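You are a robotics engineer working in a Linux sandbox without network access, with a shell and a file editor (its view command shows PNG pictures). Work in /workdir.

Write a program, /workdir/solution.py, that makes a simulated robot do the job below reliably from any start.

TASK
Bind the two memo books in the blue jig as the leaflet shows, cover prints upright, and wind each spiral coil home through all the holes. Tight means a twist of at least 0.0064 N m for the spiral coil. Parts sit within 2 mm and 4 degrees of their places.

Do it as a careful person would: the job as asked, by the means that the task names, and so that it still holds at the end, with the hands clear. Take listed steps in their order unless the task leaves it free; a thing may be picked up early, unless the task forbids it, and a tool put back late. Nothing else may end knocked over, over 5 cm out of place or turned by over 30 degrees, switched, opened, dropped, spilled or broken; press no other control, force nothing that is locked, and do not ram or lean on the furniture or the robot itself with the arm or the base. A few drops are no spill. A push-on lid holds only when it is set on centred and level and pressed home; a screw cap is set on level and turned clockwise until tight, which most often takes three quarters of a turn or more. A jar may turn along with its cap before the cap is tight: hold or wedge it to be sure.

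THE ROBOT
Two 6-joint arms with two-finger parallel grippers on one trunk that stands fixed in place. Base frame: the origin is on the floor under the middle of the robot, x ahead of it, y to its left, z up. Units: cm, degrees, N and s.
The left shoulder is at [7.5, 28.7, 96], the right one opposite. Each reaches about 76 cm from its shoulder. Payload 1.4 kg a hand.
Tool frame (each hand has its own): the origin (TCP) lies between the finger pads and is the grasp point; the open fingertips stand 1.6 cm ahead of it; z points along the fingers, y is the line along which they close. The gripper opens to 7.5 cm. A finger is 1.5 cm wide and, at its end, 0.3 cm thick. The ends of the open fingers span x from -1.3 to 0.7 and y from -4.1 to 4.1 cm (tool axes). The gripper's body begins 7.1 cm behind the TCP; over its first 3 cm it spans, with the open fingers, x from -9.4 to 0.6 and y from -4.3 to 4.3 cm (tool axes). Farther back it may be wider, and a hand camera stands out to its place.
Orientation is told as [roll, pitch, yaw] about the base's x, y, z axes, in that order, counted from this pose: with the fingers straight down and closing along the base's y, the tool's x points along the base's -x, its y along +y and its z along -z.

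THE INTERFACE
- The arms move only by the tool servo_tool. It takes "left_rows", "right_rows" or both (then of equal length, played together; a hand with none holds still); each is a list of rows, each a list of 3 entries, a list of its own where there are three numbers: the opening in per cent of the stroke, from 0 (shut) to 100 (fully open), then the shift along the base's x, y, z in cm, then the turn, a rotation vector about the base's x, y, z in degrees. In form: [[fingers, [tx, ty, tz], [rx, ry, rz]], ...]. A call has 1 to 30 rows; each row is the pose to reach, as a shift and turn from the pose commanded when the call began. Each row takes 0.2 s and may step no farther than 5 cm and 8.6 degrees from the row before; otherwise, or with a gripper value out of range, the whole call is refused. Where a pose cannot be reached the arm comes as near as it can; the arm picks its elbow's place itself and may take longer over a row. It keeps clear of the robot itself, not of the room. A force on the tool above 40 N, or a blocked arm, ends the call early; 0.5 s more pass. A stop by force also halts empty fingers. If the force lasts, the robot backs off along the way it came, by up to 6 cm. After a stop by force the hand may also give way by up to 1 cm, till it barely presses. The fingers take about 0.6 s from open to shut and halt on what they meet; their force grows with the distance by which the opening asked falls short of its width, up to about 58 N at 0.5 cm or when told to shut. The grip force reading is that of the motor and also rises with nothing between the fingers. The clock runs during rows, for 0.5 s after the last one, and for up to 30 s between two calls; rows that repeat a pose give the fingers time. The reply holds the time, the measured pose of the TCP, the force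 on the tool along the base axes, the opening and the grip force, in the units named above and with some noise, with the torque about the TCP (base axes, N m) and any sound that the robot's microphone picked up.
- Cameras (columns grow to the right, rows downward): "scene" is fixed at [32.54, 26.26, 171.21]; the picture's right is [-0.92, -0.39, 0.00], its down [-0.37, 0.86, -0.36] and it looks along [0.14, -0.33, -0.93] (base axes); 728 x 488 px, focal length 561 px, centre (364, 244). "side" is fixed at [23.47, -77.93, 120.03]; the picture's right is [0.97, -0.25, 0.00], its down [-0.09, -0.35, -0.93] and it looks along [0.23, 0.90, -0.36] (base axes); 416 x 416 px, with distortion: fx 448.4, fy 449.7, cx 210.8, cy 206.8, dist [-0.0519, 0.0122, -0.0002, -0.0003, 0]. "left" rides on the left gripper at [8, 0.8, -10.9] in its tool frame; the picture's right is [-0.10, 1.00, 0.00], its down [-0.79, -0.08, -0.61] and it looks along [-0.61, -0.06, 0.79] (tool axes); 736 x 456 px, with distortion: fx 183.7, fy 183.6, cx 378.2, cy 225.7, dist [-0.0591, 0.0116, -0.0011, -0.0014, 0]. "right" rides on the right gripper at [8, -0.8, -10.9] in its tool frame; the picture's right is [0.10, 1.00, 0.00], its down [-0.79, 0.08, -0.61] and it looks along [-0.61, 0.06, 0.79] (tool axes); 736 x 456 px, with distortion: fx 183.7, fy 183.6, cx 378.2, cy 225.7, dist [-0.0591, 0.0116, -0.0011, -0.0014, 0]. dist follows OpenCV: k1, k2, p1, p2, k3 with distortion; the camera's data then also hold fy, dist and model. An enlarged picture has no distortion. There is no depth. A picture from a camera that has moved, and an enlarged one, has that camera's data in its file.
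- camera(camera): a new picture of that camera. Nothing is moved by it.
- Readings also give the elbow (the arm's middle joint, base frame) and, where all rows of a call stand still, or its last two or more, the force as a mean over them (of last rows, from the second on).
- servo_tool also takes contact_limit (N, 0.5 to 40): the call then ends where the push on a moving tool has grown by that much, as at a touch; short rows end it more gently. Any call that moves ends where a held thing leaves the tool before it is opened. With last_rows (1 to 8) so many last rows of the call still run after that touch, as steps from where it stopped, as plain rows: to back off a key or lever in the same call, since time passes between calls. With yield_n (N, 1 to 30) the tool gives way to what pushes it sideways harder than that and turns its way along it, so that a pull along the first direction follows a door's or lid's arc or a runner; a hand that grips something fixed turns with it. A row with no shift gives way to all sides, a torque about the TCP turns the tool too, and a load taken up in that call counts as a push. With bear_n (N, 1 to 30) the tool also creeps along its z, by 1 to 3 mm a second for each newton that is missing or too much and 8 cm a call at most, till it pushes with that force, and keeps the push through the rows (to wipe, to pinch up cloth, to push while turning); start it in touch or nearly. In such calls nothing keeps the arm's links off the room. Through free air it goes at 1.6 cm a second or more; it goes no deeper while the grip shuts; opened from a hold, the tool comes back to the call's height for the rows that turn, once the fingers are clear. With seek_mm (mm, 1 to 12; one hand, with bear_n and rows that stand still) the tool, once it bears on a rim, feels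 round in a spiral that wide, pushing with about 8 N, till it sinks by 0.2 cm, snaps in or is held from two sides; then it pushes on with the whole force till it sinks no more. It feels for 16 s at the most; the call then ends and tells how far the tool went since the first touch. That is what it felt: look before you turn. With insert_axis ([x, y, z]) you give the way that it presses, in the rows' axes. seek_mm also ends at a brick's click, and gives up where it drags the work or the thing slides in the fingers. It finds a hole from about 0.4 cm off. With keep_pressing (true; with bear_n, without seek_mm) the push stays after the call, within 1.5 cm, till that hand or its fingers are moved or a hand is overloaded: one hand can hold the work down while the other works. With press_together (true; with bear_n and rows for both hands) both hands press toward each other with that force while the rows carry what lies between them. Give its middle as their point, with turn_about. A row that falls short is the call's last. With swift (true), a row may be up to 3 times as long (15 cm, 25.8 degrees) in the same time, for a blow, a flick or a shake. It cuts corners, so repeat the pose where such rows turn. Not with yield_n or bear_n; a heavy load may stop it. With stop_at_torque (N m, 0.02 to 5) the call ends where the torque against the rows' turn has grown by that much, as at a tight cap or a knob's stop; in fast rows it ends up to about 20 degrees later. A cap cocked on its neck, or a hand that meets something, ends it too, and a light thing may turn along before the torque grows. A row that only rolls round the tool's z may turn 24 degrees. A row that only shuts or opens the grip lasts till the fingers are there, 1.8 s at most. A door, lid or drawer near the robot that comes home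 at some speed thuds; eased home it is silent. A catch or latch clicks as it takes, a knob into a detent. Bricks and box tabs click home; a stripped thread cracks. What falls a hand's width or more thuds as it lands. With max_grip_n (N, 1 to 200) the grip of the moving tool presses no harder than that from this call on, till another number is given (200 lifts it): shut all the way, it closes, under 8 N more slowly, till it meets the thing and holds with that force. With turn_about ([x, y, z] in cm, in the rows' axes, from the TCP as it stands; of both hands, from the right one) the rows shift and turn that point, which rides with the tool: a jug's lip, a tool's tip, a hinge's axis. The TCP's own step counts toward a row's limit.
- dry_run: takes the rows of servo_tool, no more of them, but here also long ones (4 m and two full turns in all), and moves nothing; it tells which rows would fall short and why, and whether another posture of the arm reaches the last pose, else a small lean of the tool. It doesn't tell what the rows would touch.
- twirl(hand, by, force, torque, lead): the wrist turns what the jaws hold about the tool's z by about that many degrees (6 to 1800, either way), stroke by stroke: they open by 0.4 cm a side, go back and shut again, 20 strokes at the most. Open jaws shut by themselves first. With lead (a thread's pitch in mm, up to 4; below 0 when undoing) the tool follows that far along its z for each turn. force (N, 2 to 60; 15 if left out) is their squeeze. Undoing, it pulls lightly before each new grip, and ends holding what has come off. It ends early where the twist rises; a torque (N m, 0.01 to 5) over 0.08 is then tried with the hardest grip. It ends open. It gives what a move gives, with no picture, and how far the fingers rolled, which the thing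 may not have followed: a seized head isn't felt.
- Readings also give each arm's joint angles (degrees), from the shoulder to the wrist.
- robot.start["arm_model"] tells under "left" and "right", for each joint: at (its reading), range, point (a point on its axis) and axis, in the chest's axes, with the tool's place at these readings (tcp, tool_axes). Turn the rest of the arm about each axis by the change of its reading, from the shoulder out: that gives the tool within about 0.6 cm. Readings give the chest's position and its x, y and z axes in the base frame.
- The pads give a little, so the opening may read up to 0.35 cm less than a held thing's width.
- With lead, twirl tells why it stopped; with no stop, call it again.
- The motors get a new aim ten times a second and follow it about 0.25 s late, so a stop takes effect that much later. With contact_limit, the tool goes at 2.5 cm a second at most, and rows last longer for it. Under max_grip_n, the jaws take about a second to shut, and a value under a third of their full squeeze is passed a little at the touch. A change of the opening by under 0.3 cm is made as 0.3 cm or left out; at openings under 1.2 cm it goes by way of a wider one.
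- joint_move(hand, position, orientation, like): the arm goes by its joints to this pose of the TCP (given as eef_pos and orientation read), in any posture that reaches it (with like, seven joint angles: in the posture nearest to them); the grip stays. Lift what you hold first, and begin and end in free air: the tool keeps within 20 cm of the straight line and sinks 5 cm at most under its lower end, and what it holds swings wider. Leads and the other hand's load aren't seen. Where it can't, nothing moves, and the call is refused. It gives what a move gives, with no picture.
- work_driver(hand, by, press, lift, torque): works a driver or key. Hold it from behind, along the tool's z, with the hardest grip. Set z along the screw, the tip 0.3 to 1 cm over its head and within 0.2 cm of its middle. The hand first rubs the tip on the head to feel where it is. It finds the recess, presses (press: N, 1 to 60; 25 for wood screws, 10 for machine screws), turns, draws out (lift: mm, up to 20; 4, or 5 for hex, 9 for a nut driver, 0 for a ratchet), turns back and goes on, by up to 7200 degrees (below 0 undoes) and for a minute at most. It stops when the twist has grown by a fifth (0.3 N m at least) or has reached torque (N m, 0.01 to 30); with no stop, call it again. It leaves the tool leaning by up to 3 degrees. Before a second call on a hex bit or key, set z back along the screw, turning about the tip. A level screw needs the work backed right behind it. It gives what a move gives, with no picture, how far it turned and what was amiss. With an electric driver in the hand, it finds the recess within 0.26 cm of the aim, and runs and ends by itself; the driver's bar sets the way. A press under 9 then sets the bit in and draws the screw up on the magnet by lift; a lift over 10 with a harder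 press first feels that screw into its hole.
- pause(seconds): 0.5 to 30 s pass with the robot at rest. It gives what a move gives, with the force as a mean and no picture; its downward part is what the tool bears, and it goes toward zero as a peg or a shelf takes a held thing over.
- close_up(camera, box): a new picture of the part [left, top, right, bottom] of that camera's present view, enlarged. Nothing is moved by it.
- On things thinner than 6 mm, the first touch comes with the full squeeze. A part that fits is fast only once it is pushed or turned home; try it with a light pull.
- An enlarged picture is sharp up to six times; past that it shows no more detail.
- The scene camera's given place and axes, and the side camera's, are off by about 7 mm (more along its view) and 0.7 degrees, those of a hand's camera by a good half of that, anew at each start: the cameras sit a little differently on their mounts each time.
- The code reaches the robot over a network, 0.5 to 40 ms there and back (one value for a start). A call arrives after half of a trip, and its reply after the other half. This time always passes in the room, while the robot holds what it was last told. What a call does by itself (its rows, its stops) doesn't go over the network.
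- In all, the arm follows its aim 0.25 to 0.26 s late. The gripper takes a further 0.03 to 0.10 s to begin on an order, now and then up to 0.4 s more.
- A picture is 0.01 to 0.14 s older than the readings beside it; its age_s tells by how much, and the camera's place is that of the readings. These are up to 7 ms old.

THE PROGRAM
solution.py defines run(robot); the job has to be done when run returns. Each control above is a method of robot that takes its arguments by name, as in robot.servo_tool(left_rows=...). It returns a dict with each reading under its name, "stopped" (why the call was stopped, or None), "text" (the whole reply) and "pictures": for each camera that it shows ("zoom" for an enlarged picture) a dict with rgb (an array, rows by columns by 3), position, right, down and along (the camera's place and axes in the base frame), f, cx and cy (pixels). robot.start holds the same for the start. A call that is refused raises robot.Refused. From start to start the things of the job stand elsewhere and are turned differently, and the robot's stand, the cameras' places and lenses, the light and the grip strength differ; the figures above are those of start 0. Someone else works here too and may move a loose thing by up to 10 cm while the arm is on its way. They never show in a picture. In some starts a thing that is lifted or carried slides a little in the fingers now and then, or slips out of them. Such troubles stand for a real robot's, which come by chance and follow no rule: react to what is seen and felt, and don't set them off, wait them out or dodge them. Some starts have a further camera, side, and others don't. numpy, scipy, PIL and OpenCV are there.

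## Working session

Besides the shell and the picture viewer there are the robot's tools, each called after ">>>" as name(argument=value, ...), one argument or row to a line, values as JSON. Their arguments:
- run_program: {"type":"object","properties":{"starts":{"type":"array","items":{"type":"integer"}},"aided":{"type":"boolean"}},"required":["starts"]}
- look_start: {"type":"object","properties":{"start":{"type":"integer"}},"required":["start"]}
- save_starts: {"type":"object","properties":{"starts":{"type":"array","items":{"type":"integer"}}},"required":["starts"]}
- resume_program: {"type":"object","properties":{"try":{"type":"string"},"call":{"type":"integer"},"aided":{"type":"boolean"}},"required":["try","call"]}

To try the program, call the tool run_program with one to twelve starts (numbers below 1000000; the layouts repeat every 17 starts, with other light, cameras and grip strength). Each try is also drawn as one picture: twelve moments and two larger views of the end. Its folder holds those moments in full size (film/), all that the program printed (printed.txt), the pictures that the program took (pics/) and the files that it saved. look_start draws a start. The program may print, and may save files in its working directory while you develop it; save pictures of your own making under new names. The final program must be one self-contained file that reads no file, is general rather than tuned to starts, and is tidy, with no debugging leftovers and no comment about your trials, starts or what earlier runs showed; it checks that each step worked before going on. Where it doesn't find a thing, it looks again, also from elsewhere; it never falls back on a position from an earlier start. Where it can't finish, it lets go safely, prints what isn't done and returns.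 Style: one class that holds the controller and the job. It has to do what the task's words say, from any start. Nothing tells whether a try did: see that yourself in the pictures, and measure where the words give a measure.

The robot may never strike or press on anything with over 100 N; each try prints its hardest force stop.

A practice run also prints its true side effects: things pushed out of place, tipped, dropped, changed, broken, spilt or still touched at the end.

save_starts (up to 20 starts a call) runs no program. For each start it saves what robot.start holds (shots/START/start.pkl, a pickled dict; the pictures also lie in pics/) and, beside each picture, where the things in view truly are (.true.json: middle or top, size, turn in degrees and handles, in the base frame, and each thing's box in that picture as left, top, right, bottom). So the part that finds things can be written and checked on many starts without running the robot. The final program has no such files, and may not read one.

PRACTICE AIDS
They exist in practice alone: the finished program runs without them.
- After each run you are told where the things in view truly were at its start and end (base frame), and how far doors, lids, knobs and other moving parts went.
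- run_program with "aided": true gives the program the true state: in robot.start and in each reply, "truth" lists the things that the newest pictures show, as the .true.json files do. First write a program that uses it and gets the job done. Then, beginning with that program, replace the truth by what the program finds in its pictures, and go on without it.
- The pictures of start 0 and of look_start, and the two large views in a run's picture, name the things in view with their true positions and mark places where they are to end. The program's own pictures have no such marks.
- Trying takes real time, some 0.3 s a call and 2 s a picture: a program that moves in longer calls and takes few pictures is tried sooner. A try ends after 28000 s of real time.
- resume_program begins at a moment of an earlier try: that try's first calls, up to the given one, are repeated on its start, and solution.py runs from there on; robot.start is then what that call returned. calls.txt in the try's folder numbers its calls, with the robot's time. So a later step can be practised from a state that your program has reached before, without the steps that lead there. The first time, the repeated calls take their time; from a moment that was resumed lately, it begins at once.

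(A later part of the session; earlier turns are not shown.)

```bash
cd /workdir; cat tools/wrap.py; cat tools/dev_solution.py; cat tools/summ.py; sed -n 1,210p tools/base.py
```

```text
import pickle, time, os
import bind
from bind import *
np.set_printoptions(precision=2,suppress=True,linewidth=220)
LOG=open('log.txt','w',buffering=1)
import builtins
def print(*a):builtins.print(*a,file=LOG)
KEEP=('arms','things','slots','x','cov','taken','laid','pegged','n','k')
class Dbg(Binder):
    stale=False;n=0;k=0;cases=False;truthful=False;skew=0;J=None
    def __init__(s,robot,state=None):
        if state is None:super().__init__(robot)
        else:
            s.robot=robot;s.__dict__.update(pickle.load(open(state,'rb')));s.now.update(robot.start)
    def call(s,name,**a):
        s.n+=1;r=super().call(name,**a)
        if r.get('stopped') or any(w in r['text'] for w in('sound','hear','thud','click','crack','microph')):print('   call',s.n,name,'STOP',r.get('stopped'),r['text'][-200:])
        for l in r['text'].split('\n'):
            if 'reach' in l or 'left the' in l or 'slip' in l:print('   call',s.n,name,'SHORT',l)
        return r
    def note(s,*a):
        if a[0]=='TROUBLE':builtins.print('call',s.n,*a)
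        print('  ',*[np.round(v,2) if isinstance(v,(float,np.floating)) else v for v in a])
    def note_fit(s,view,body,T0,T,hiding,v,G,share,surprise,good):
        s.k+=1;im=((view.rgb/255.)**.75*255).astype('u1')
        if s.cases:pickle.dump(({**view.__dict__,'log':None,'soft':None,'rgb':cv2.imencode('.png',view.rgb)[1]},body,T0,T,hiding,s.search,next((n for n,t in s.things.items() if t.body is body),'other')),open(f'case{s.k:03d}.pkl','wb'))
        for TT,col in((T0,(255,255,0)),(T,(255,0,0) if good else (255,0,255))):
            for u,w in edge_points(view,body,TT,hiding,600 if TT is T else 150)[1]:cv2.circle(im,(int(round(u)),int(round(w))),1,col,-1)
        cv2.putText(im,str(s.k),(5,25),0,.9,(255,255,255),2)
        cv2.imwrite(f'fit{s.k:03d}.jpg',im[...,::-1])
        name=next((n for n,t in s.things.items() if t.body is body),'other')
        print(f'   fit{s.k} {view.side[0]} {name}',v,'sd',np.sqrt(np.diag(np.linalg.inv(G+np.eye(6)*.05))),f'share {share:.2f} surprise {surprise:.0f}','' if good else 'BAD')
    def save(s):
        pickle.dump({k:v for k,v in s.__dict__.items() if k not in('robot','note_fit') and not callable(v)}|{'now':{k:v for k,v in s.now.items() if k!='pictures'}}|{'arms':{n:Record(**{**vars(a),'lens':Record(**{k:v for k,v in vars(a.lens).items() if k not in('rgb','soft','log')})}) for n,a in s.arms.items()}},open(f'state{s.n}.pkl','wb'))
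    def mark(s,what,side):
        print(f'== {what} {side} call {s.n} t={s.now["time"]}');s.save()
        if what=='try' and 'truth' in s.now:print('      true',s.sheets(side))
    def sheets(s,side):
        J=np.r_[np.round((s.where('jig')[:2,3]-(2,-.5))/5)*5+(2,-.5),74];T=pose(J)@station(1 if side=='left' else 0)
        b=carry(inverse(s.trough(side))@s.where(side+' load'),(0,0,3.8))-[0,6.4,3.8]
        for t in s.now.get('truth',[]):
            c=carry(inverse(T),t['centre'])-[0,6.4,3.8]
            if t['name']==('back board','squared block','ruled block','front cover')[s.laid[side]] and abs(c[0])<5 and abs(c[1])<4:return c,'belief',b
    def peek(s,what,side,name='jig'):
        v=s.picture(OTHER[side],carry(s.trough(side),box((-2,1),(-1,15),(0,12))),1)
        cv2.imwrite(f'peek{s.n:03d}_{what}.jpg',v.rgb[...,::-1])
        J=s.where('jig')[:3,3]
        for t in s.now.get('truth',[]):
            if np.abs(np.array(t['centre'][:2])-s.trough(side)[:2,3]-[0,7]).max()<8:print('      truth',t['name'],t['centre'],t.get('yaw'),t.get('tilt'))
    def snap(s,side,name,points,border=1.):
        v=s.picture(side,points,border);cv2.imwrite(name+'.png',v.rgb[...,::-1])
        pickle.dump((v,s.camera(side),s.tool(side),{n:s.where(n) for n in s.things},s.now.get('truth')),open(name+'.pkl','wb'));return v
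    def truth(s,word='coil'):
        for t in s.now.get('truth',[]):
            if word in t['name']:print('      truth',{k:v for k,v in t.items() if k!='box'})
    def fix(s):
        for n,a in s.arms.items():
            a.stuck=getattr(a,'stuck',np.zeros(6))
            if not hasattr(a,'links'):a.read=None;a.links=s.motors(n)
        s.doubted=getattr(s,'doubted',set())
        for t in s.things.values():
            if not hasattr(t.body,'wire'):t.body.wire=0
            if not hasattr(t.body,'plain'):t.body.plain=len(t.body.planes)<2
        for n in SIDES:
            t=s.things.get(n+' load')
            if t and not t.body.wire:t.body=solid(sheet_parts(n,s.laid[n]),.09,True)
        return s
    def tr(s,tag,side='left',pic=False):
        if pic:s.peek2(tag,side)
        y=s.trough(side)[1,3]+7;o=''
        for t in s.now.get('truth',[]):
            if abs(t['centre'][1]-y-(6 if 'coil' in t['name'] else 0))<4 and t['centre'][0]>s.trough(side)[0,3]-4 and t['name'] in('spiral coil','front cover','back board'):o+=f" {t['name'][:2]} {t['centre']} {t['yaw']} {t['tilt']}"
        print(tag,s.n,o,'| F',s.now[side+'_ft_force'],'w',s.now[side+'_opening'],s.now[side+'_gripper_force'])
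    def peek2(s,tag,side):
        v=s.picture(OTHER[side],carry(s.trough(side),box((-2,1),(8,15),(0,17))),1)
        cv2.imwrite(f'peek{s.n:03d}_{tag}.jpg',v.rgb[...,::-1])
    def rel(s,side='left',J=None):
        if 'truth' not in s.now:return ''
        J=np.r_[np.round((s.where('jig')[:2,3]-(2,-.5))/5)*5+(2,-.5),74] if s.J is None else s.J
        """true coil bottom in the true trough frame (assuming it leans as the trough)"""
        T=pose(J)@station(1 if side=='left' else 0);o=''
        for t in s.now.get('truth',[]):
            c=carry(inverse(T),t['centre'])
            if t['name']=='spiral coil' and abs(c[1]-12.75)<4 and abs(c[0])<4:o+=f"coil {c-4.9*Z} yaw {t['yaw']} tilt {t['tilt']}"
        for t in s.now.get('truth',[]):
            c=carry(inverse(T),t['centre'])
            if t['name'] in('back board','front cover') and abs(c[1]-6.4)<4 and abs(c[0])<4:o+=f" | {t['name'][0]} {c-[0,6.35,3.8]} {t['tilt']}"
        return o
    def tr(s,tag,side='left',hand='left',pic=True):
        if pic:s.peek2(tag,side,hand)
        b=gap(s.trough(side),s.where(hand+' load')) if hand+' load' in s.things else ''
        print(f'{tag:8s}',s.n,s.rel(side),'\n        belief',b,'F',s.now[hand+'_ft_force'],'w',s.now[hand+'_opening'])
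    def peek2(s,tag,side,hand='left'):
        v=s.picture(OTHER[hand],carry(s.trough(side),box((-2,1),(10,15),(4,12))),1)
        cv2.imwrite(f'peek{s.n:03d}_{tag}.jpg',v.rgb[...,::-1])
    def at(s,up,az,x=-.62,y=12.8,side='left',hand='left'):
        C=inverse(s.tool(hand))@s.where(hand+' load');f=C[:3,:3].T@Z;az0=np.degrees(np.arctan2(f[1],f[0]))
        return s.trough(side)@pose((x,y,7.6+up),turn(Z*(az-az0)))@inverse(C)
    def tip(s,hand='left'):return (inverse(s.tool(hand))@s.where(hand+' load'))[:3,3]
    def true(s,name,side='left',hand='left',pic=True):
        if pic:s.picture(hand,carry(s.trough(side),box((-2,1),(0,15),(0,12))),1)
        T=pose(s.J)@station(1 if side=='left' else 0)
        for t in s.now.get('truth',[]):
            c=carry(inverse(T),t['centre'])
            if t['name']==name and abs(c[0])<4 and abs(c[1]-(12.75 if 'coil' in name else 6.4))<4:
                return np.r_[c-([0,0,4.9] if 'coil' in name else [0,6.35,3.8]),t['yaw'],t['tilt']]
        return np.zeros(5)*np.nan
    offsets=[(0,0),(-.12,0),(0,.12),(.12,0),(0,-.12),(0,0),(-.12,.12),(.12,.12),(.12,-.12),(-.12,-.12),(-.24,0),(.24,0),(0,.24),(0,-.24)]
    def probe(s,side,book,aimed,tip):
        if s.truthful:s.call('camera',camera=OTHER[side])
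        print('   rake',s.n,aimed,tip,s.rel(book))
    def probe2(s,side,book,down):
        if 'truth' in s.now and down==0:s.picture(side,carry(s.trough(book),box((-2,1),(10,15),(4,12))),1)
        print('   wind',s.n,'down %.2f'%down,s.rel(book))
    def note_ends(s,view,place,heights,others,evidence,best,score):
        s.k+=1;pickle.dump((view,place,heights,others,s.now.get('truth')),open(f'ends{s.k:03d}.pkl','wb'));im=((view.rgb/255.)**.75*255).astype('u1')
        for p,k,h in zip(project(view,carry(place,helix(heights))),evidence,heights):
            if k:cv2.circle(im,tuple(np.round(p).clip(-9,999).astype(int).tolist()),1,(0,255,0) if k>0 else (255,0,0) if k<-.2 else (0,0,255),-1)
        cv2.imwrite(f'fit{s.k:03d}.jpg',im[...,::-1]);print(f'   ends{s.k}',best[[0,-1]],'score %.0f'%score)
import sys; sys.path.insert(0,'/workdir/tools')
from wrap import *
def run(robot):
    d=Dbg(robot);d.work()
import sys,glob,re
for f in sorted(glob.glob(f'/workdir/runs/{sys.argv[1]}_*/log.txt')):
    L=open(f).read().split('\n');o=[]
    rakes=[];edges=[];wind=[]
    for l in L:
        if 'plan coil' in l:rakes.append([]);edges.append([])
        if l.startswith('   rake'):
            if float(l.split()[2])<0 and (not rakes[-1] or last.find('rake')<0):rakes[-1].append(0)
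            rakes[-1][-1]+=1
        if l.startswith('   edge'):edges[-1].append(round(float(l.split()[1])-7.6,2))
        if 'plan wind' in l:wind.append([])
        if l.startswith('   wind'):wind[-1].append(float(l.split()[3]))
        if l.strip():last=l
    fits=[l for l in L if l.startswith('   fit')]
    bad=[l.split()[0]+':'+l.split()[2] for l in fits if 'BAD' in l and not('jig' in l and float(re.search(r'share (\S+)',l)[1])<.31)]
    sur=[l.split()[0]+':'+re.search(r'surprise (\S+)',l)[1] for l in fits if float(re.search(r'surprise (\S+)',l)[1])>17]
    print(f.split('/')[-2],'downs',sum(l.startswith('   down') for l in L),'errors',sum(l.startswith('   error') for l in L),'second',sum('second fit' in l for l in L),'rakes',rakes,'edges',edges,'wind',[(len(w),w[-1]) for w in wind if w],'\n    bad',*bad,'| surprise',*sur,'| slid',[l.split()[1] for l in L if 'slid' in l])
    for l in L:
        if any(w in l for w in('TROUBLE','STOP','SHORT','touch')):print('    ',l[:150])
from itertools import product
from types import SimpleNamespace as Record

import cv2
import numpy as np
from scipy.spatial import ConvexHull
from scipy.spatial.transform import Rotation

X, Y, Z = np.eye(3)


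# ---------------------------------------------------------------- poses

def turn(vector):
    """Rotation matrix of a rotation vector in degrees."""
    return cv2.Rodrigues(np.radians(np.asarray(vector, float)))[0]


def turn_vector(matrix):
    return Rotation.from_matrix(matrix[:3, :3]).as_rotvec(degrees=True)


def pose(point=(0, 0, 0), axes=np.eye(3)):
    T = np.eye(4)
    T[:3, :3], T[:3, 3] = axes, point
    return T


def nudge(x):
    """Pose of a shift x[:3] and a turn x[3:6]."""
    return pose(x[:3], turn(x[3:6]))


def gap(A, B):
    """The nudge that takes pose A to pose B, in A's axes."""
    D = inverse(A) @ B
    return np.r_[D[:3, 3], turn_vector(D)]


def inverse(T):
    return pose(-T[:3, 3] @ T[:3, :3], T[:3, :3].T)


def carry(T, points):
    return np.asarray(points, float) @ T[:3, :3].T + T[:3, 3]


def unit(v):
    return v / np.maximum(np.linalg.norm(v, axis=-1, keepdims=True), 1e-9)


def cheapest(options, penalty):
    """Of options (cost, *details), the one whose cost and penalty add up to the least."""
    best = (np.inf,)
    for cost, *details in sorted(options, key=lambda option: option[0]):
        if cost < best[0]:
            best = min(best, (cost + penalty(*details), *details), key=lambda option: option[0])
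    return best


def slopes(function, x, step=0.01):
    """Value and Jacobian of a function."""
    value = function(x)
    return value, np.stack([(function(x + step * e) - value) / step for e in np.eye(len(x))], -1)


# ---------------------------------------------------------------- solids

def box(xs, ys, zs):
    return np.array([(x, y, z) for x in xs for y in ys for z in zs], float)


def within(planes, points, margin=0.0):
    return np.any([(points @ p[:, :3].T + p[:, 3] < margin).all(1) for p in planes], 0)


def solid(parts, spacing=0.13, plain=False):
    """A union of convex parts [(corners, tint)], with points along its sharp edges, sparser along the long ones.

    Of a plain one, only the outline is looked for."""
    planes, rows = [], []
    for corners, tint in parts:
        corners = np.asarray(corners, float)
        faces = np.unique(ConvexHull(corners).equations.round(6), axis=0)
        planes.append(faces)
        on = np.abs(corners @ faces[:, :3].T + faces[:, 3]) < 1e-3
        for i, j in zip(*np.triu_indices(len(corners), 1)):
            both = faces[on[i] & on[j], :3]
            if len(both) == 2:
                run = corners[j] - corners[i]
                count = max(1, round(np.linalg.norm(run) ** 0.5 / spacing))
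                rows += [(corners[i] + run * (k + 0.5) / count, unit(run), both[0], both[1], tint)
                         for k in range(count)]
    point, along, one, other, tint = map(np.array, zip(*rows))
    keep = np.ones(len(point), bool)
    for a, b in ((one, other), (other, one)):
        beyond = point + 0.03 * unit(b - a * (a * b).sum(1, keepdims=True))
        keep &= ~within(planes, beyond - 0.005 * a) | within(planes, beyond + 0.01 * a)
    return Record(planes=planes, tints=[t for _, t in parts], corners=np.vstack([c for c, _ in parts]), wire=0,
                  plain=plain, point=point[keep], along=along[keep], one=one[keep], other=other[keep], tint=tint[keep])


def thinned(body, keep):
    """A body with only some of its edge points."""
    kept = {name: getattr(body, name)[keep] for name in ("point", "along", "one", "other", "tint")}
    return Record(**{**vars(body), **kept})


def first_hit(body, eye, points, margin=0.0):
    """For rays from eye through points: how far (1 is at the point) the body is met, and in which tint."""
    rays = points - eye
    best, tint = np.full(len(points), np.inf), np.full(len(points), -1)
    for faces, own in zip(body.planes, body.tints):
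        rate = rays @ faces[:, :3].T
        at = (margin - faces[:, :3] @ eye - faces[:, 3]) / np.where(rate == 0, 1e-9, rate)
        enter = np.where(rate < 0, at, 0).max(1).clip(0)
        hit = (enter < np.where(rate >= 0, at, np.inf).min(1)) & (enter < best)
        best[hit], tint[hit] = enter[hit], own
    return best, tint


# ---------------------------------------------------------------- pictures

ANY, TABLE, BLUE, WOOD, YELLOW, RED, NEUTRAL, DARK, PALE = range(-1, 8)


def view_of(picture):
    u, _, v = np.linalg.svd(np.array([picture["right"], picture["down"], picture["along"]]).T)
    soft = cv2.GaussianBlur(picture["rgb"].astype(np.float32) + 6, (0, 0), 0.8)
    return Record(rgb=picture["rgb"], place=pose(picture["position"], u @ v), dist=picture.get("dist"),
                  f=np.array([picture["f"], picture.get("fy", picture["f"])]),
                  centre=np.array([picture["cx"], picture["cy"]]) - 0.5,
                  size=np.array(picture["rgb"].shape[1::-1]),
                  soft=soft, log=np.log(soft), level=np.median(soft[::4, ::4]),
                  grain=np.median(np.linalg.norm(soft[::4, 2:] - soft[::4, :-2], axis=2)))


def project(view, points):
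    """Pixels of points given in the camera's axes."""
    x = points[..., :2] / np.maximum(points[..., 2:], 0.3)
    if view.dist is not None:
        k1, k2, p1, p2, _ = view.dist
        a, b = x[..., 0], x[..., 1]
        r = a * a + b * b
        g = 1 + k1 * r + k2 * r * r
        x = np.stack([a * g + 2 * p1 * a * b + p2 * (r + 2 * a * a),
                      b * g + p1 * (r + 2 * b * b) + 2 * p2 * a * b], -1)
    return x * view.f + view.centre


def read(image, pixels):
    pixels = pixels.astype(np.float32)
    return cv2.remap(image, pixels[..., 0], pixels[..., 1], cv2.INTER_LINEAR, borderMode=cv2.BORDER_REPLICATE)


def chroma(log):
    return log[..., [0, 2]] - log[..., [1]]


def table_chroma(view, points):
    """The table's colour in a picture, from points (in the camera's axes) that mostly lie on it."""
    pixel = project(view, points)
    pixel = pixel[(points[:, 2] > 2) & (pixel > 0).all(1) & (pixel < view.size).all(1)]
    c = chroma(read(view.log, pixel[None])[0])
    c = c[c.sum(1) < np.median(c.sum(1))]
    return np.median(c, 0)


def likeness(c, tint):
    """How well colours c (red and blue against the table's) suit a tint, 0 to 1."""
    a, b = c[..., 0], c[..., 1]
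    x = {TABLE: 0.17 - np.hypot(a, b), BLUE: np.minimum(b - a - 0.33, -a - 0.08),
         WOOD: np.minimum(np.minimum(a - 0.15, a - b - 0.22), 0.1 - b), YELLOW: np.minimum(-0.2 - b, 0.34 - a),
         RED: np.minimum(a - 0.5, b - 0.1), NEUTRAL: np.minimum(0.3 - np.abs(a - b), a + b - 0.12)}[min(tint, NEUTRAL)]
    return 1 / (1 + np.exp(np.clip(-x / 0.04, -30, 30)))


def edge_points(view, body, place, others, limit):
    """The edge points of a body (place: its pose in the camera) that show, with the tints beside them."""
    eye = inverse(place)[:3, 3]
    ray = eye - body.point
    faces = 1 if body.wire else sum((normal * ray).sum(1) > 0 for normal in (body.one, body.other))
    facing = faces == 1 if body.plain else faces > 0
    seen = carry(place, body.point)
    pixel = project(view, seen)
    pick = np.flatnonzero(facing & (seen[:, 2] > 2) & (pixel > 3).all(1) & (pixel < view.size - 4).all(1))
    pick = pick[first_hit(body, eye, body.point[pick], -0.01)[0] > 1]
    for other, at, margin in others:
        pick = pick[first_hit(other, inverse(at)[:3, 3], carry(inverse(at), seen[pick]), margin)[0] > 1]
    if len(pick) > limit:
        pick = pick[np.linspace(0, len(pick) - 1, limit).astype(int)]
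    point = body.point[pick]
    out = unit(np.cross(body.along[pick], ray[pick]))
    run = unit(project(view, carry(place, point + 0.01 * body.along[pick])) - pixel[pick])
    normal = run[:, ::-1] * [-1, 1]
    out *= np.sign(((project(view, carry(place, point + 0.01 * out)) - pixel[pick]) * normal).sum(1))[:, None]
    if body.wire:
        flank = np.arange(len(pick)) % 2 * 2 - 1
        point = point + body.wire * out * flank[:, None]
        return point, project(view, carry(place, point)), normal * flank[:, None], [0 * flank + DARK, 0 * flank + ANY]
    sides = []
    for sign in (-1, 1):
        beside = point + sign * out * 3 * seen[pick, 2:] / view.f[0]
        depth, tint = first_hit(body, eye, beside)
        for other, at, _ in others:
            d, t = first_hit(other, inverse(at)[:3, 3], carry(inverse(at) @ place, beside))
            depth, tint = np.minimum(d, depth), np.where(d < depth, t, tint)
        sides.append(tint)
    return point, pixel[pick], normal, sides
```

```bash
cd /workdir; python3 tools/summ.py 112; echo; grep -n -E "felt|down |down \[|error|TROUBLE|== (over|try|down|laid|pressed|step)|plan right|touch" runs/112_start301/log.txt | cut -c1-170 | awk 'NR>0' | tail -90
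```

```text
112_start300 downs 8 errors 8 second 0 rakes [[7], [5]] edges [[0.16, 0.16, 1.02], [0.28, 0.12, 1.04]] wind [(8, 7.08), (8, 7.15)] 
    bad fit29:left fit46:right | surprise | slid ['0.14', '0.08']
112_start301 downs 14 errors 33 second 3 rakes [] edges [] wind [] 
    bad fit45:right fit180:right fit184:right fit186:right fit187:right fit190:right fit196:right fit200:right fit202:right fit203:right fit205:right fit206:right fit208:right fit209:right fit211:right fit218:right fit224:right fit272:right | surprise fit72:24 fit85:24 fit96:22 fit184:64 fit200:70 fit212:20 fit277:19 | slid []
        TROUBLE a sheet doesn't go down between the stops of the left trough
        touch 0.98 left -1.79 1.04
        TROUBLE no free way for the left arm
        touch 0.91 left -1.9 1.16
        TROUBLE a sheet of the right book isn't in its seat
        touch 0.98 left -1.76 0.79
        TROUBLE no free way for the left arm
        touch 0.76 left 0.61 1.38
        touch 0.7 right -2.0 1.21
        TROUBLE a sheet of the right book isn't in its seat
112_start302 downs 8 errors 8 second 0 rakes [[9], [5]] edges [[0.1, 0.0, 1.2], [0.18, 0.14, 1.06]] wind [(8, 7.11), (8, 7.11)] 
    bad fit29:left fit46:right fit95:left | surprise | slid ['0.12', '0.08']
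112_start303 downs 8 errors 8 second 0 rakes [[7], [15]] edges [[0.2, 0.16, 1.04], [0.14, 0.1, 1.24]] wind [(8, 7.11), (7, 0.0), (3, 7.09)] 
    bad fit29:left fit46:right fit111:right fit227:right | surprise | slid ['0.12', '0.0']
        call 536 servo_tool STOP stopped in row 19 (right hand): the held thing left the tool; the commanded pose is now the measured one 0]
        call 536 servo_tool SHORT stopped in row 19 (right hand): the held thing left the tool; the commanded pose is now the measured one
        TROUBLE a move of the right arm was cut short (stopped in row 19 (right hand): the held thing left the tool; the commanded pose is now the measured
112_start304 downs 8 errors 8 second 0 rakes [[5], [5]] edges [[0.08, 0.02, 1.08], [0.14, 0.16, 1.04]] wind [(8, 7.11), (8, 7.08)] 
    bad fit29:left fit38:right fit47:right fit138:right fit145:right fit165:left fit230:right | surprise | slid ['0.08', '0.12']
112_start305 downs 8 errors 8 second 0 rakes [[15], [15]] edges [[0.2, 0.14, 1.02], [0.16, 0.1, 0.78]] wind [(8, 7.11), (8, 7.11)] 
    bad fit29:left fit46:right fit226:left | surprise | slid ['0.1', '0.1']
112_start306 downs 8 errors 8 second 0 rakes [[5], [15]] edges [[0.08, 0.2, 0.88], [0.02, 0.14, 1.0]] wind [(8, 7.11), (7, 7.13)] 
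    bad fit160:left fit225:right | surprise | slid ['0.06', '0.14']
112_start307 downs 8 errors 8 second 0 rakes [[7], [7]] edges [[0.1, 0.14, 0.98], [0.08, 0.14, 1.14]] wind [(8, 7.11), (8, 7.19)] 
    bad fit29:left fit46:right fit143:right fit227:right | surprise | slid ['0.12', '0.08']
112_start322 downs 8 errors 39 second 0 rakes [] edges [] wind [] 
    bad fit45:right fit142:right | surprise | slid []
        touch 0.0 left 2.69 0.62
        touch 0.0 left 2.83 0.61
        touch 0.0 left 2.81 0.61
        touch 0.0 left 2.86 0.6
        TROUBLE a sheet of the right book isn't in its seat
        touch 0.0 left 2.92 0.59
        touch 0.0 left 2.96 0.58
        touch 0.0 left 2.94 0.57
        touch 0.0 left 3.0 0.56
        TROUBLE a sheet of the right book isn't in its seat
        touch 0.0 left 3.0 0.56
        touch 0.0 left 3.0 0.54
        touch 0.0 left 3.0 0.54
        touch 0.0 left 3.0 0.52
        TROUBLE a sheet of the right book isn't in its seat
        touch 0.0 left 3.0 0.51
        touch 0.0 left 3.0 0.51
        touch 0.0 left 3.0 0.5
        touch 0.0 left 3.0 0.49
        TROUBLE a sheet of the right book isn't in its seat
112_start339 downs 8 errors 9 second 1 rakes [[7], [5]] edges [[0.08, 0.06, 1.1], [0.14, 0.18, 1.12]] wind [(8, 7.08), (8, 7.13)] 
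    bad fit11:other fit29:left fit46:right fit145:right | surprise fit11:189 fit270:22 | slid ['0.12', '0.12']

265:== try left call 270 t=401.1
266:== down left call 271 t=402.5
267:== laid left call 273 t=408.0
271:== pressed left call 279 t=419.5
275:   error left 2 [-0.07 -0.09 -0.  ]
276:== step laying the ruled block of the right book call 281 t=423.5
277:   plan right 2 1.21 [1, 28, 3, 5] 0 -10
293:== over right call 298 t=451.9
294:   felt [ -0.     0.02   0.28   0.83 -24.83   0.31]
299:   down [ -0.01  -0.     0.29   0.76 -24.86   0.22] floor 0.21 along 0.05
300:== try right call 303 t=458.6
301:== down right call 304 t=460.1
302:== laid right call 306 t=465.5
306:== pressed right call 312 t=477.5
310:   error right 2 [-0.11  0.02  0.05]
311:== step laying the cover of the left book call 314 t=481.9
328:== over left call 331 t=509.3
329:   felt [  0.04  -0.08   0.69   1.17 -28.95   0.43]
334:   down [  0.03   0.03   0.6    1.34 -28.83   0.43] floor 0.62 along 0.05
335:== try left call 340 t=520.2
336:== down left call 341 t=521.8
337:== laid left call 343 t=527.0
341:== pressed left call 349 t=538.3
345:   error left 3 [ 0.07 -0.07 -0.01]
346:== step laying the cover of the right book call 351 t=542.3
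347:   plan right 3 0.96 [1, 28, 3, 5] 0 -10
364:== over right call 368 t=569.9
365:   felt [  0.02  -0.01   0.51   1.02 -24.76   0.34]
375:   down [  0.18   0.9   -0.85   2.06 -24.36   1.03] floor 0.6 along 0.05
376:== try right call 375 t=577.7
386:== over right call 384 t=586.5
387:   felt [ -0.03  -0.01   0.67   1.08 -24.93   0.49]
404:   down [  0.09   1.71   0.63  -1.37 -24.66   1.13] floor 0.6 along -0.1
405:== try right call 397 t=599.3
415:== over right call 406 t=607.5
416:   felt [ -0.02  -0.09   0.57   1.2  -24.69   0.21]
422:   down [  0.81   0.06  -1.11   1.73 -24.87   0.3 ] floor 0.6 along -0.2
423:== try right call 411 t=614.4
424:== down right call 412 t=616.8
425:== laid right call 414 t=621.5
429:== pressed right call 420 t=633.4
433:   error right 3 [-0.33  0.78  0.33]
438:   error right 3 [-0.39  1.04  0.42]
439:   touch 0.98 left -1.79 1.04
442:   TROUBLE no free way for the left arm
448:== pressed right call 436 t=669.5
452:   error right 3 [-0.33  0.79  0.34]
457:   error right 3 [-0.46 -0.77 -1.39]
461:== pressed right call 446 t=692.7
465:   error right 3 [-0.33  0.78  0.33]
470:   error right 3 [-0.42  1.16  0.43]
471:   touch 0.91 left -1.9 1.16
480:== pressed right call 467 t=746.6
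484:   error right 3 [-0.34  0.8   0.34]
489:   error right 3 [-0.55 -0.79 -1.27]
493:== pressed right call 477 t=769.9
497:   error right 3 [-0.34  0.8   0.33]
502:   error right 3 [-0.54 -0.8  -1.24]
506:== pressed right call 487 t=793.1
507:   TROUBLE a sheet of the right book isn't in its seat
513:== pressed right call 498 t=817.1
517:   error right 3 [-0.34  0.8   0.35]
522:   error right 3 [-0.58 -0.78 -1.32]
526:== pressed right call 508 t=840.5
530:   error right 3 [-0.33  0.79  0.32]
535:   error right 3 [-0.6  -0.77 -1.35]
539:== pressed right call 518 t=863.7
543:   error right 3 [-0.33  0.79  0.33]
548:   error right 3 [-0.12  1.    1.48]
552:== pressed right call 528 t=886.8
556:   error right 3 [-0.33  0.79  0.33]
561:   error right 3 [-0.33  0.79  0.33]
562:   touch 0.98 left -1.76 0.79
565:   TROUBLE no free way for the left arm
571:== pressed right call 544 t=923.3
575:   error right 3 [-0.34  0.79  0.32]
580:   error right 3 [-0.23  1.1   1.38]
581:   touch 0.76 left 0.61 1.38
590:== pressed right call 566 t=976.2
594:   error right 3 [-0.34  0.81  0.33]
599:   error right 3 [-0.52 -0.81 -1.25]
603:== pressed right call 576 t=999.4
607:   error right 3 [-0.34  0.8   0.31]
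612:   error right 3 [-0.45  1.21  0.41]
613:   touch 0.7 right -2.0 1.21
622:== pressed right call 594 t=1043.9
626:   error right 3 [-0.34  0.8   0.31]
631:   error right 3 [-0.58 -0.77 -1.37]
635:== pressed right call 604 t=1066.9
636:   TROUBLE a sheet of the right book isn't in its seat
```

```bash
cd /workdir; sed -n 346,440p runs/112_start301/log.txt | cut -c1-200
```

```text
== step laying the cover of the right book call 351 t=542.3
   plan right 3 0.96 [1, 28, 3, 5] 0 -10
   travel right room 2.76 need 2.0  q [ -2.17  -3.52 135.34  46.71  61.85 -81.71]
   fit173 r right rack [ 0.01 -0.04 -0.05 -0.   -0.07 -0.18] sd [0.01 0.02 0.03 0.17 0.11 0.08] share 0.88 surprise 0 
   fit174 r right rack [-0.01  0.   -0.02  0.04  0.    0.02] sd [0.01 0.02 0.02 0.17 0.1  0.08] share 0.91 surprise 0 
   astride [-0.01 -0.07  0.04  0.29  0.02  0.07]
== closing right call 358 t=554.7
   width 0.07 held [-0.11 -0.09 -0.01 -0.24  0.26 -0.31]
== lifted right call 360 t=559.4
   travel right room 1.5 need 1.31 [[-2, 0, 8], [-2, 0, 8]] q [ 22.45  24.59 100.98  36.62  67.2  -66.28]
   fit175 r jig [-0.09  0.15  0.1  -0.12  0.02  0.12] sd [0.04 0.04 0.13 0.3  0.36 0.17] share 0.60 surprise 1 
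   fit176 l jig [0.04 0.01 0.03 0.03 0.   0.07] sd [0.22 0.29 0.28 0.37 0.57 0.33] share 0.69 surprise 0 
   fit177 l right load [ 0.    0.04 -0.08 -0.57 -0.2  -0.02] sd [0.08 0.15 0.12 0.28 0.23 0.15] share 0.96 surprise 0 
   fit178 l jig [-0.    0.03 -0.04  0.12  0.02 -0.  ] sd [0.18 0.23 0.23 0.32 0.53 0.27] share 0.66 surprise 2 
   fit179 l right load [ 0.03 -0.   -0.05  0.    0.05 -0.04] sd [0.1  0.17 0.15 0.36 0.26 0.2 ] share 0.82 surprise 0 
   fit180 l right load [ 0.04 -0.02 -0.08  0.02  0.06 -0.05] sd [0.1  0.17 0.15 0.36 0.26 0.2 ] share 0.82 surprise 0 BAD
   fit181 r jig [ 0.01  0.01 -0.04 -0.1   0.04 -0.06] sd [0.04 0.05 0.15 0.39 0.36 0.18] share 0.70 surprise 0 
   fit182 r right load [-0.04  0.06  0.06 -0.03  0.04 -0.04] sd [0.1  0.95 1.21 4.36 0.71 0.46] share 0.58 surprise 1 
== over right call 368 t=569.9
   felt [  0.02  -0.01   0.51   1.02 -24.76   0.34]
   fit183 r jig [ 0.02 -0.04 -0.08 -0.15  0.    0.01] sd [0.04 0.03 0.11 0.36 0.27 0.19] share 0.71 surprise 1 
   second fit 0.15 0.11 0.67 [ 0.3   0.04  0.08 -0.08  0.06  0.24]
   fit184 r right load [ 0.3   0.04  0.08 -0.08  0.06  0.24] sd [0.52 4.22 1.72 4.44 0.44 4.44] share 0.67 surprise 64 BAD
   fit185 l jig [ 0.01  0.01  0.01  0.06  0.02 -0.04] sd [0.14 0.18 0.19 0.28 0.47 0.22] share 0.72 surprise 0 
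   fit186 l right load [-0.04  0.14 -0.11 -0.05  0.04 -0.1 ] sd [1.37 2.68 2.18 3.52 2.09 2.33] share 0.40 surprise 1 BAD
   fit187 l right load [ 0.49 -0.87  1.91 -1.41 -0.36 -0.99] sd [0.3  0.57 0.44 0.6  0.55 0.47] share 0.37 surprise 10 BAD
   fit188 l jig [ 0.02 -0.    0.01  0.04  0.03 -0.03] sd [0.14 0.19 0.19 0.29 0.47 0.23] share 0.73 surprise 0 
   fit189 l right load [-0.39  0.76 -1.38  1.04  0.42  0.29] sd [1.07 2.11 1.49 2.58 1.55 1.78] share 0.63 surprise 5 
   fit190 l right load [ 0.31 -0.6   2.09 -0.96 -0.18 -0.8 ] sd [0.28 0.53 0.42 0.62 0.54 0.44] share 0.34 surprise 6 BAD
   down [  0.18   0.9   -0.85   2.06 -24.36   1.03] floor 0.6 along 0.05
== try right call 375 t=577.7
   travel right room 0.39 need -0.31  q [ 21.66  22.89  99.63  39.91  67.52 -67.01]
   fit191 r jig [-0.32  0.23 -0.28 -0.08  0.38  0.23] sd [0.03 0.05 0.15 0.32 0.37 0.13] share 0.55 surprise 2 
   fit192 l jig [-0.04 -0.   -0.03  0.03  0.   -0.01] sd [0.28 0.38 0.36 0.44 0.7  0.38] share 0.73 surprise 0 
   fit193 l right load [ 0.04 -0.5   1.47 -0.86  0.06  0.04] sd [0.09 0.16 0.11 0.3  0.28 0.17] share 0.96 surprise 3 
   fit194 l jig [-0.01  0.   -0.02  0.02  0.02 -0.04] sd [0.18 0.23 0.24 0.32 0.5  0.27] share 0.69 surprise 1 
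   fit195 l right load [ 0.06 -0.01 -0.05  0.07 -0.02 -0.05] sd [0.1  0.17 0.15 0.34 0.25 0.19] share 0.80 surprise 0 
   fit196 l right load [ 0.07 -0.03 -0.07  0.08 -0.   -0.07] sd [0.1  0.17 0.15 0.34 0.26 0.19] share 0.80 surprise 0 BAD
   fit197 r jig [-0.02 -0.03 -0.07 -0.04  0.11  0.03] sd [0.03 0.04 0.13 0.37 0.33 0.15] share 0.65 surprise 1 
   fit198 r right load [-0.02 -0.04 -0.03  0.03 -0.09 -0.12] sd [0.2  2.55 3.09 4.45 0.97 0.52] share 0.57 surprise 1 
== over right call 384 t=586.5
   felt [ -0.03  -0.01   0.67   1.08 -24.93   0.49]
   fit199 r jig [-0.   -0.01 -0.04 -0.13  0.06  0.09] sd [0.04 0.04 0.11 0.36 0.27 0.19] share 0.74 surprise 0 
   second fit 0.15 0.25 0.74 [ 0.33  0.   -0.03  0.02  0.2   0.25]
   fit200 r right load [ 0.33  0.   -0.03  0.02  0.2   0.25] sd [0.5  4.21 1.69 4.44 0.44 4.28] share 0.74 surprise 70 BAD
   fit201 l jig [ 0.01 -0.02  0.03 -0.03 -0.02 -0.05] sd [0.16 0.2  0.21 0.3  0.56 0.24] share 0.71 surprise 1 
   fit202 l right load [ 0.03 -0.05  0.02 -0.15  0.04 -0.08] sd [1.22 2.42 2.61 3.52 2.08 2.07] share 0.40 surprise 0 BAD
   fit203 l right load [ 0.06 -0.17  2.05  2.42  0.38 -0.1 ] sd [0.3  0.57 0.43 0.43 0.48 0.45] share 0.40 surprise 10 BAD
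   fit204 l jig [ 0.01 -0.01  0.02 -0.01 -0.01 -0.04] sd [0.16 0.2  0.21 0.3  0.56 0.24] share 0.70 surprise 1 
   fit205 l right load [ 0.13 -0.26  1.95  1.88  0.81 -0.2 ] sd [0.3  0.58 0.44 0.42 0.48 0.46] share 0.41 surprise 12 BAD
   fit206 l right load [-0.2   0.4   2.43  1.6   0.9   0.37] sd [0.31 0.59 0.44 0.42 0.47 0.47] share 0.42 surprise 10 BAD
   fit207 l jig [-0.01 -0.01  0.01  0.03 -0.   -0.05] sd [0.16 0.21 0.22 0.31 0.57 0.24] share 0.68 surprise 0 
   fit208 l right load [ 0.02 -0.04  2.09  1.5   1.08 -0.04] sd [0.28 0.53 0.41 0.43 0.49 0.43] share 0.41 surprise 8 BAD
   fit209 l right load [-0.25  0.51  2.49  1.33  1.05  0.43] sd [0.28 0.54 0.41 0.43 0.48 0.44] share 0.42 surprise 8 BAD
   fit210 r jig [ 0.01  0.   -0.05 -0.22  0.01  0.05] sd [0.04 0.03 0.11 0.34 0.25 0.18] share 0.72 surprise 0 
   fit211 r right load [-0.04 -0.27 -0.03  0.92 -0.31 -0.22] sd [0.65 4.45 4.47 4.45 0.72 4.45] share 0.34 surprise 1 BAD
   second fit 0.15 0.33 0.69 [ 0.31  0.3   0.09 -1.65  0.09  0.32]
   fit212 r right load [ 0.31  0.3   0.09 -1.65  0.09  0.32] sd [0.52 4.25 1.97 4.44 0.42 4.44] share 0.69 surprise 20 
   down [  0.09   1.71   0.63  -1.37 -24.66   1.13] floor 0.6 along -0.1
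== try right call 397 t=599.3
   travel right room 0.74 need -0.27  q [ 18.82  22.26 104.89  34.83  63.56 -68.5 ]
   fit213 r jig [ 0.04  0.03  0.04  0.03 -0.03 -0.1 ] sd [0.02 0.05 0.13 0.33 0.33 0.12] share 0.57 surprise 0 
   fit214 l jig [ 0.   -0.04  0.06 -0.12 -0.01 -0.05] sd [0.27 0.36 0.35 0.44 0.69 0.39] share 0.74 surprise 4 
   fit215 l right load [-0.04 -2.04  0.1   2.35 -0.09 -1.15] sd [0.08 0.16 0.11 0.26 0.25 0.15] share 0.96 surprise 12 
   fit216 l jig [-0.01 -0.03  0.02 -0.04 -0.02 -0.07] sd [0.2  0.27 0.27 0.36 0.61 0.3 ] share 0.67 surprise 1 
   fit217 l right load [-0.09  0.1  -0.05 -0.24 -0.2  -0.21] sd [0.1  0.16 0.14 0.32 0.25 0.18] share 0.84 surprise 2 
   fit218 l right load [-0.09  0.1  -0.05 -0.24 -0.22 -0.22] sd [0.1  0.16 0.14 0.32 0.25 0.18] share 0.84 surprise 1 BAD
   fit219 r jig [-0.07  0.02 -0.02  0.14  0.1  -0.04] sd [0.03 0.04 0.13 0.34 0.34 0.14] share 0.58 surprise 2 
   fit220 r right load [-0.16  0.17  0.18  0.01 -0.24 -0.18] sd [0.09 0.82 1.07 4.36 0.75 0.48] share 0.58 surprise 11 
== over right call 406 t=607.5
   felt [ -0.02  -0.09   0.57   1.2  -24.69   0.21]
   fit221 r jig [-0.02 -0.06 -0.08 -0.14  0.05 -0.05] sd [0.04 0.03 0.11 0.36 0.26 0.18] share 0.74 surprise 1 
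   fit222 r right load [-0.   -0.   -0.   -0.01  0.06 -0.04] sd [0.59 4.46 4.47 4.46 1.12 4.45] share 0.32 surprise 0 
   fit223 l jig [-0.04 -0.04  0.01 -0.02  0.02 -0.08] sd [0.15 0.2  0.21 0.29 0.54 0.24] share 0.70 surprise 1 
   fit224 l right load [-0.01 -0.02  0.   -0.15  0.04 -0.19] sd [1.56 3.03 4.   3.57 2.1  2.66] share 0.40 surprise 1 BAD
   fit225 l right load [-0.03  0.   -1.95  0.49  0.01 -0.19] sd [1.08 2.11 1.47 2.64 1.63 1.79] share 0.59 surprise 11 
   down [  0.81   0.06  -1.11   1.73 -24.87   0.3 ] floor 0.6 along -0.2
== try right call 411 t=614.4
== down right call 412 t=616.8
== laid right call 414 t=621.5
   plan press 1.44 [14, 5, -1.5]
   travel right room 1.63 need 1.36 [[0, 0, 0], [-1, 0, 4]] q [ 36.17  38.26  80.95  48.93  93.9  -54.69]
   fit226 r jig [-0.07  0.03  0.03  0.59  0.38  0.16] sd [0.02 0.01 0.08 0.2  0.49 0.12] share 0.83 surprise 3 
== pressed right call 420 t=633.4
   travel right room 3.03 need 2.0  q [ 23.34 -14.4  114.17  51.35  75.77 -21.27]
   fit227 r jig [ 0.14 -0.1  -0.03 -0.15  0.   -0.14] sd [0.04 0.03 0.05 0.16 0.51 0.13] share 0.60 surprise 0 
   fit228 r right sheet [ 0.07 -0.19  0.55 -2.04 -0.24 -0.61] sd [0.77 0.41 0.33 1.06 1.52 2.34] share 0.86 surprise 7 
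   error right 3 [-0.33  0.78  0.33]
   watch 0.54 [36, 12, 12]
   travel right room 5.47 need 2.0  q [ 20.6  -10.81 143.17  -0.91  77.74  -9.4 ]
   fit229 r jig [ 0.24 -0.01  0.2  -0.03 -0.17 -0.08] sd [0.03 0.03 0.03 0.11 0.48 0.14] share 0.55 surprise 1 
   fit230 r right sheet [ 0.07 -0.2   0.73 -2.82  0.11 -0.38] sd [1.12 0.6  0.09 0.28 0.69 4.22] share 0.65 surprise 7 
   error right 3 [-0.39  1.04  0.42]
   touch 0.98 left -1.79 1.04
   travel right room 4.51 need 2.0  q [ 17.64 -12.86 110.54  59.88  92.92   7.24]
```

```bash
cd /workdir; grep -n -E "felt|down \[|TROUBLE|== step|plan (left|right)" runs/112_start301/log.txt | cut -c1-170 | head -42; echo; grep -n "step laying the cover of the right" runs/112_start322/log.txt; awk '/step laying the cover of the right/{f=1} f' runs/112_start322/log.txt | head -60 | cut -c1-200
```

```text
1:== step finding the jig and the parts call 0 t=0.0
33:== step laying the back board of the left book call 38 t=59.0
34:   plan left 0 0.73 [1, 10, 1, 5] 0 -14
51:   felt [  0.    -0.05   0.13   0.94 -28.7    0.39]
56:   down [ -0.06   0.06   0.18   1.35 -28.36   0.88] floor 0.1 along 0.05
68:== step laying the back board of the right book call 71 t=113.1
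69:   plan right 0 1.3 [1, 28, 3, 5] 0 -10
86:   felt [ -0.    -0.02   0.04   0.69 -24.66   0.47]
92:   down [ -0.04   0.07   0.07   0.43 -24.66   0.33] floor 0.08 along 0.05
104:== step laying the squared block of the left book call 104 t=168.2
105:   plan left 1 1.16 [1, 0, 1, 5] 0 -14
122:   felt [  0.09  -0.49   0.96   0.95 -29.63  -0.7 ]
127:   down [  0.07  -0.34   0.86   4.13 -29.73  -0.19] floor 0.19 along 0.05
138:   felt [  0.18  -0.28   1.27   1.04 -30.18  -1.21]
143:   down [ -0.01  -0.02   0.97   4.45 -29.85  -0.57] floor 0.19 along 0.2
154:   felt [  0.16  -0.2    1.25   1.08 -29.98  -1.  ]
159:   down [  0.16  -0.1    1.21   4.48 -30.03  -0.58] floor 0.19 along 0.21
170:   felt [  0.2   -0.05   1.35   1.22 -30.47  -0.83]
175:   down [  0.2    0.01   1.31   4.22 -30.42  -0.52] floor 0.19 along 0.26
177:   TROUBLE a sheet doesn't go down between the stops of the left trough
189:   felt [  0.07  -0.08   0.17   0.64 -29.11   0.76]
194:   down [  0.08   0.03   0.18   0.76 -29.08   0.68] floor 0.19 along 0.05
206:== step laying the squared block of the right book call 210 t=307.0
207:   plan right 1 1.46 [1, 28, 3, 6.5] 0 -14
224:   felt [  0.01  -0.03   0.17   0.75 -28.77   0.52]
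229:   down [ -0.04   0.03   0.24   0.8  -28.78   0.64] floor 0.19 along 0.05
241:== step laying the ruled block of the left book call 246 t=366.0
242:   plan left 2 0.96 [1, 10, 1, 5] 0 -14
259:   felt [  0.07  -0.08   0.31   0.85 -28.83   0.42]
264:   down [  0.05   0.05   0.28   0.84 -28.71   0.49] floor 0.31 along 0.05
276:== step laying the ruled block of the right book call 281 t=423.5
277:   plan right 2 1.21 [1, 28, 3, 5] 0 -10
294:   felt [ -0.     0.02   0.28   0.83 -24.83   0.31]
299:   down [ -0.01  -0.     0.29   0.76 -24.86   0.22] floor 0.21 along 0.05
311:== step laying the cover of the left book call 314 t=481.9
312:   plan left 3 0.75 [1, 10, 1, 5] 0 -14
329:   felt [  0.04  -0.08   0.69   1.17 -28.95   0.43]
334:   down [  0.03   0.03   0.6    1.34 -28.83   0.43] floor 0.62 along 0.05
346:== step laying the cover of the right book call 351 t=542.3
347:   plan right 3 0.96 [1, 28, 3, 5] 0 -10
365:   felt [  0.02  -0.01   0.51   1.02 -24.76   0.34]
375:   down [  0.18   0.9   -0.85   2.06 -24.36   1.03] floor 0.6 along 0.05

279:== step laying the cover of the right book call 288 t=460.2
== step laying the cover of the right book call 288 t=460.2
   plan right 3 0.04 [1, 28, 1, 5] 0 -14
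   travel right room 2.76 need 2.0  q [ 31.49   0.13 132.85  24.75  72.88 -30.53]
   fit129 r right rack [-0.34  0.03 -0.1   0.03 -0.18 -0.09] sd [0.01 0.01 0.03 0.2  0.11 0.08] share 0.88 surprise 2 
   fit130 r right rack [ 0.05  0.06  0.01  0.14 -0.07  0.11] sd [0.01 0.02 0.03 0.18 0.11 0.08] share 0.83 surprise 1 
   astride [-0.15  0.02 -0.09  0.28 -0.26  0.07]
== closing right call 296 t=472.6
   width 0.07 held [-0.13  0.01 -0.13 -0.13  0.34  0.06]
== lifted right call 298 t=477.5
   travel right room 1.51 need 1.21  q [ 34.05  41.09  75.79  37.01  73.09 -53.55]
   fit131 r jig [-0.03  0.18  0.22 -0.09 -0.08  0.01] sd [0.04 0.04 0.16 0.29 0.45 0.15] share 0.63 surprise 1 
   fit132 l jig [-0.02  0.07 -0.07  0.05  0.14  0.08] sd [0.3  0.3  0.3  0.38 0.78 0.44] share 0.69 surprise 1 
   fit133 l right load [ 0.01  0.19 -0.03 -0.6  -0.16 -0.13] sd [0.09 0.13 0.12 0.28 0.23 0.18] share 0.96 surprise 0 
   fit134 l jig [ 0.02 -0.01  0.04 -0.01  0.03  0.04] sd [0.2  0.19 0.2  0.27 0.61 0.3 ] share 0.76 surprise 1 
   fit135 l right load [ 0.04  0.06  0.09  0.05 -0.22  0.08] sd [0.1  0.13 0.13 0.27 0.22 0.17] share 0.95 surprise 1 
   fit136 r jig [-0.01  0.01 -0.02 -0.16  0.09  0.01] sd [0.04 0.04 0.15 0.33 0.41 0.16] share 0.73 surprise 0 
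   fit137 r right load [-0.01 -0.02 -0.02  0.01  0.01 -0.05] sd [0.15 1.41 2.21 4.41 0.61 0.45] share 0.68 surprise 0 
== over right call 306 t=486.6
   felt [  0.06   0.14   0.74   0.58 -28.92   0.35]
   fit138 r jig [ 0.06 -0.04  0.03 -0.11 -0.   -0.06] sd [0.05 0.03 0.13 0.36 0.39 0.22] share 0.67 surprise 1 
   fit139 r right load [ 0.    0.   -0.   -0.02  0.09 -0.02] sd [0.71 4.44 4.47 4.44 0.73 4.45] share 0.49 surprise 0 
   fit140 l jig [-0.01 -0.02  0.02  0.06 -0.03  0.01] sd [0.16 0.15 0.16 0.24 0.54 0.25] share 0.75 surprise 0 
   fit141 l right load [-0.02 -0.02  0.   -0.21 -0.1  -0.01] sd [1.03 1.58 1.21 2.29 1.74 1.84] share 0.82 surprise 0 
   fit142 l right load [-0.03 -0.01  0.03 -0.89 -0.35  0.02] sd [1.01 1.55 1.18 2.29 1.75 1.82] share 0.80 surprise 1 BAD
   down [  0.01   0.12   0.67   0.41 -28.89   0.34] floor 0.62 along 0.05
== try right call 315 t=497.8
== down right call 316 t=499.5
== laid right call 318 t=504.8
   plan press 0.06 [14, 28, 0]
   travel right room 1.99 need 1.84 [[0, 0, 0], [-1, 0, 4]] q [ 33.54  45.16  70.85  37.95  73.17 -54.12]
   fit143 r jig [-0.01  0.02  0.05  0.06 -0.01  0.  ] sd [0.01 0.02 0.07 0.16 0.28 0.08] share 0.68 surprise 0 
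== pressed right call 324 t=515.4
   travel right room 3.1 need 1.87  q [ 42.17  -6.75 108.9   41.65  89.52   2.91]
   fit144 r jig [ 0.16 -0.12 -0.2  -0.15  0.37 -0.2 ] sd [0.04 0.03 0.04 0.12 0.51 0.13] share 0.69 surprise 2 
   fit145 r right sheet [-0.13 -0.    0.38  2.13 -0.43  0.7 ] sd [0.48 0.2  0.15 0.63 1.16 1.72] share 0.82 surprise 7 
   error right 3 [0.15 0.13 0.6 ]
   watch 0.0 [36, 12, 8]
   travel right room 4.34 need 2.0  q [ 32.75  13.82 141.59 -39.53  85.95   0.74]
   fit146 r jig [ 0.18  0.03  0.08 -0.17 -0.11 -0.38] sd [0.03 0.02 0.02 0.06 0.37 0.12] share 0.68 surprise 2 
   fit147 r right sheet [-0.13 -0.05  0.35  2.52 -1.28  0.4 ] sd [0.44 0.26 0.09 0.35 0.8  1.83] share 0.72 surprise 6 
   error right 3 [0.12 0.06 0.62]
   touch 0.0 left 2.69 0.62
   travel right room 5.19 need 2.0  q [ 18.2  -12.47 109.34  59.38  92.39   9.48]
   travel left room 1.49 need 1.34  q [ 35.89  35.14 102.92  -6.   117.35  19.79]
   fit148 l jig [ 0.32  0.07  0.39 -0.42 -0.1   0.17] sd [0.01 0.01 0.02 0.06 0.5  0.07] share 0.74 surprise 2 
   travel left room 1.61 need 0.8  q [  0.73 -20.56 118.58  53.62  65.   -36.17]
   travel right room 10.16 need 2.0  q [ 42.15  -6.69 108.87  41.65  89.54   2.83]
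   plan press 0.0 [14, 28, 0]
   travel right room 1.99 need 1.84  q [ 33.33  45.28  70.97  37.78  72.96 -54.31]
   fit149 r jig [-0.12  0.15  0.23 -0.02 -0.08  0.1 ] sd [0.01 0.02 0.07 0.17 0.27 0.08] share 0.71 surprise 1 
== pressed right call 344 t=571.1
   travel right room 3.09 need 1.87  q [ 42.2   -6.75 108.89  41.66  89.57   2.88]
   fit150 r jig [ 0.16 -0.05 -0.18 -0.05  0.34 -0.13] sd [0.04 0.03 0.04 0.13 0.51 0.14] share 0.67 surprise 2 
   fit151 r right sheet [-0.13 -0.01  0.36  2.16 -0.41  0.68] sd [0.49 0.2  0.15 0.63 1.17 1.73] share 0.83 surprise 7 
   error right 3 [0.15 0.11 0.58]
   watch 0.0 [36, 12, 8]
   travel right room 4.34 need 2.0  q [ 32.79  13.85 141.55 -39.52  86.02   0.68]
   fit152 r jig [ 0.15  0.05  0.08 -0.1  -0.03 -0.34] sd [0.03 0.02 0.02 0.06 0.36 0.12] share 0.68 surprise 2 
   fit153 r right sheet [-0.14 -0.05  0.33  2.61 -1.35  0.39] sd [0.42 0.25 0.09 0.35 0.72 1.71] share 0.75 surprise 6 
   error right 3 [0.13 0.04 0.61]
```

```bash
cd /workdir; cat tools/fm.py; python3 tools/fm.py 112_start301 3 0.75 179 182 184 186 187 189 195 200 203
```

```text
import sys,glob,cv2,numpy as np
# fm.py run cols scale pattern|numbers...
run=sorted(glob.glob(f'/workdir/runs/{sys.argv[1]}*'))[0];cols=int(sys.argv[2]);sc=float(sys.argv[3]);fs=[]
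for a in sys.argv[4:]:
    if a.replace('-','').isdigit():
        r=[int(v) for v in a.split('-')];fs+=[f'{run}/fit{k:03d}.jpg' for k in range(r[0],r[-1]+1)]
    else:fs+=sorted(glob.glob(f'{run}/{a}'))
M=[]
for f in fs:
    im=cv2.imread(f)
    if im is None:continue
    k=min(736/im.shape[1],456/im.shape[0])*sc;im=cv2.resize(im,None,fx=k,fy=k,interpolation=cv2.INTER_AREA)
    m=np.zeros((int(456*sc)+2,int(736*sc)+2,3),'u1');m[:im.shape[0],:im.shape[1]]=im;M.append(m)
M+=[M[0]*0]*(-len(M)%cols)
cv2.imwrite('/workdir/v/a.png',np.vstack([np.hstack(M[i:i+cols]) for i in range(0,len(M),cols)]))
```

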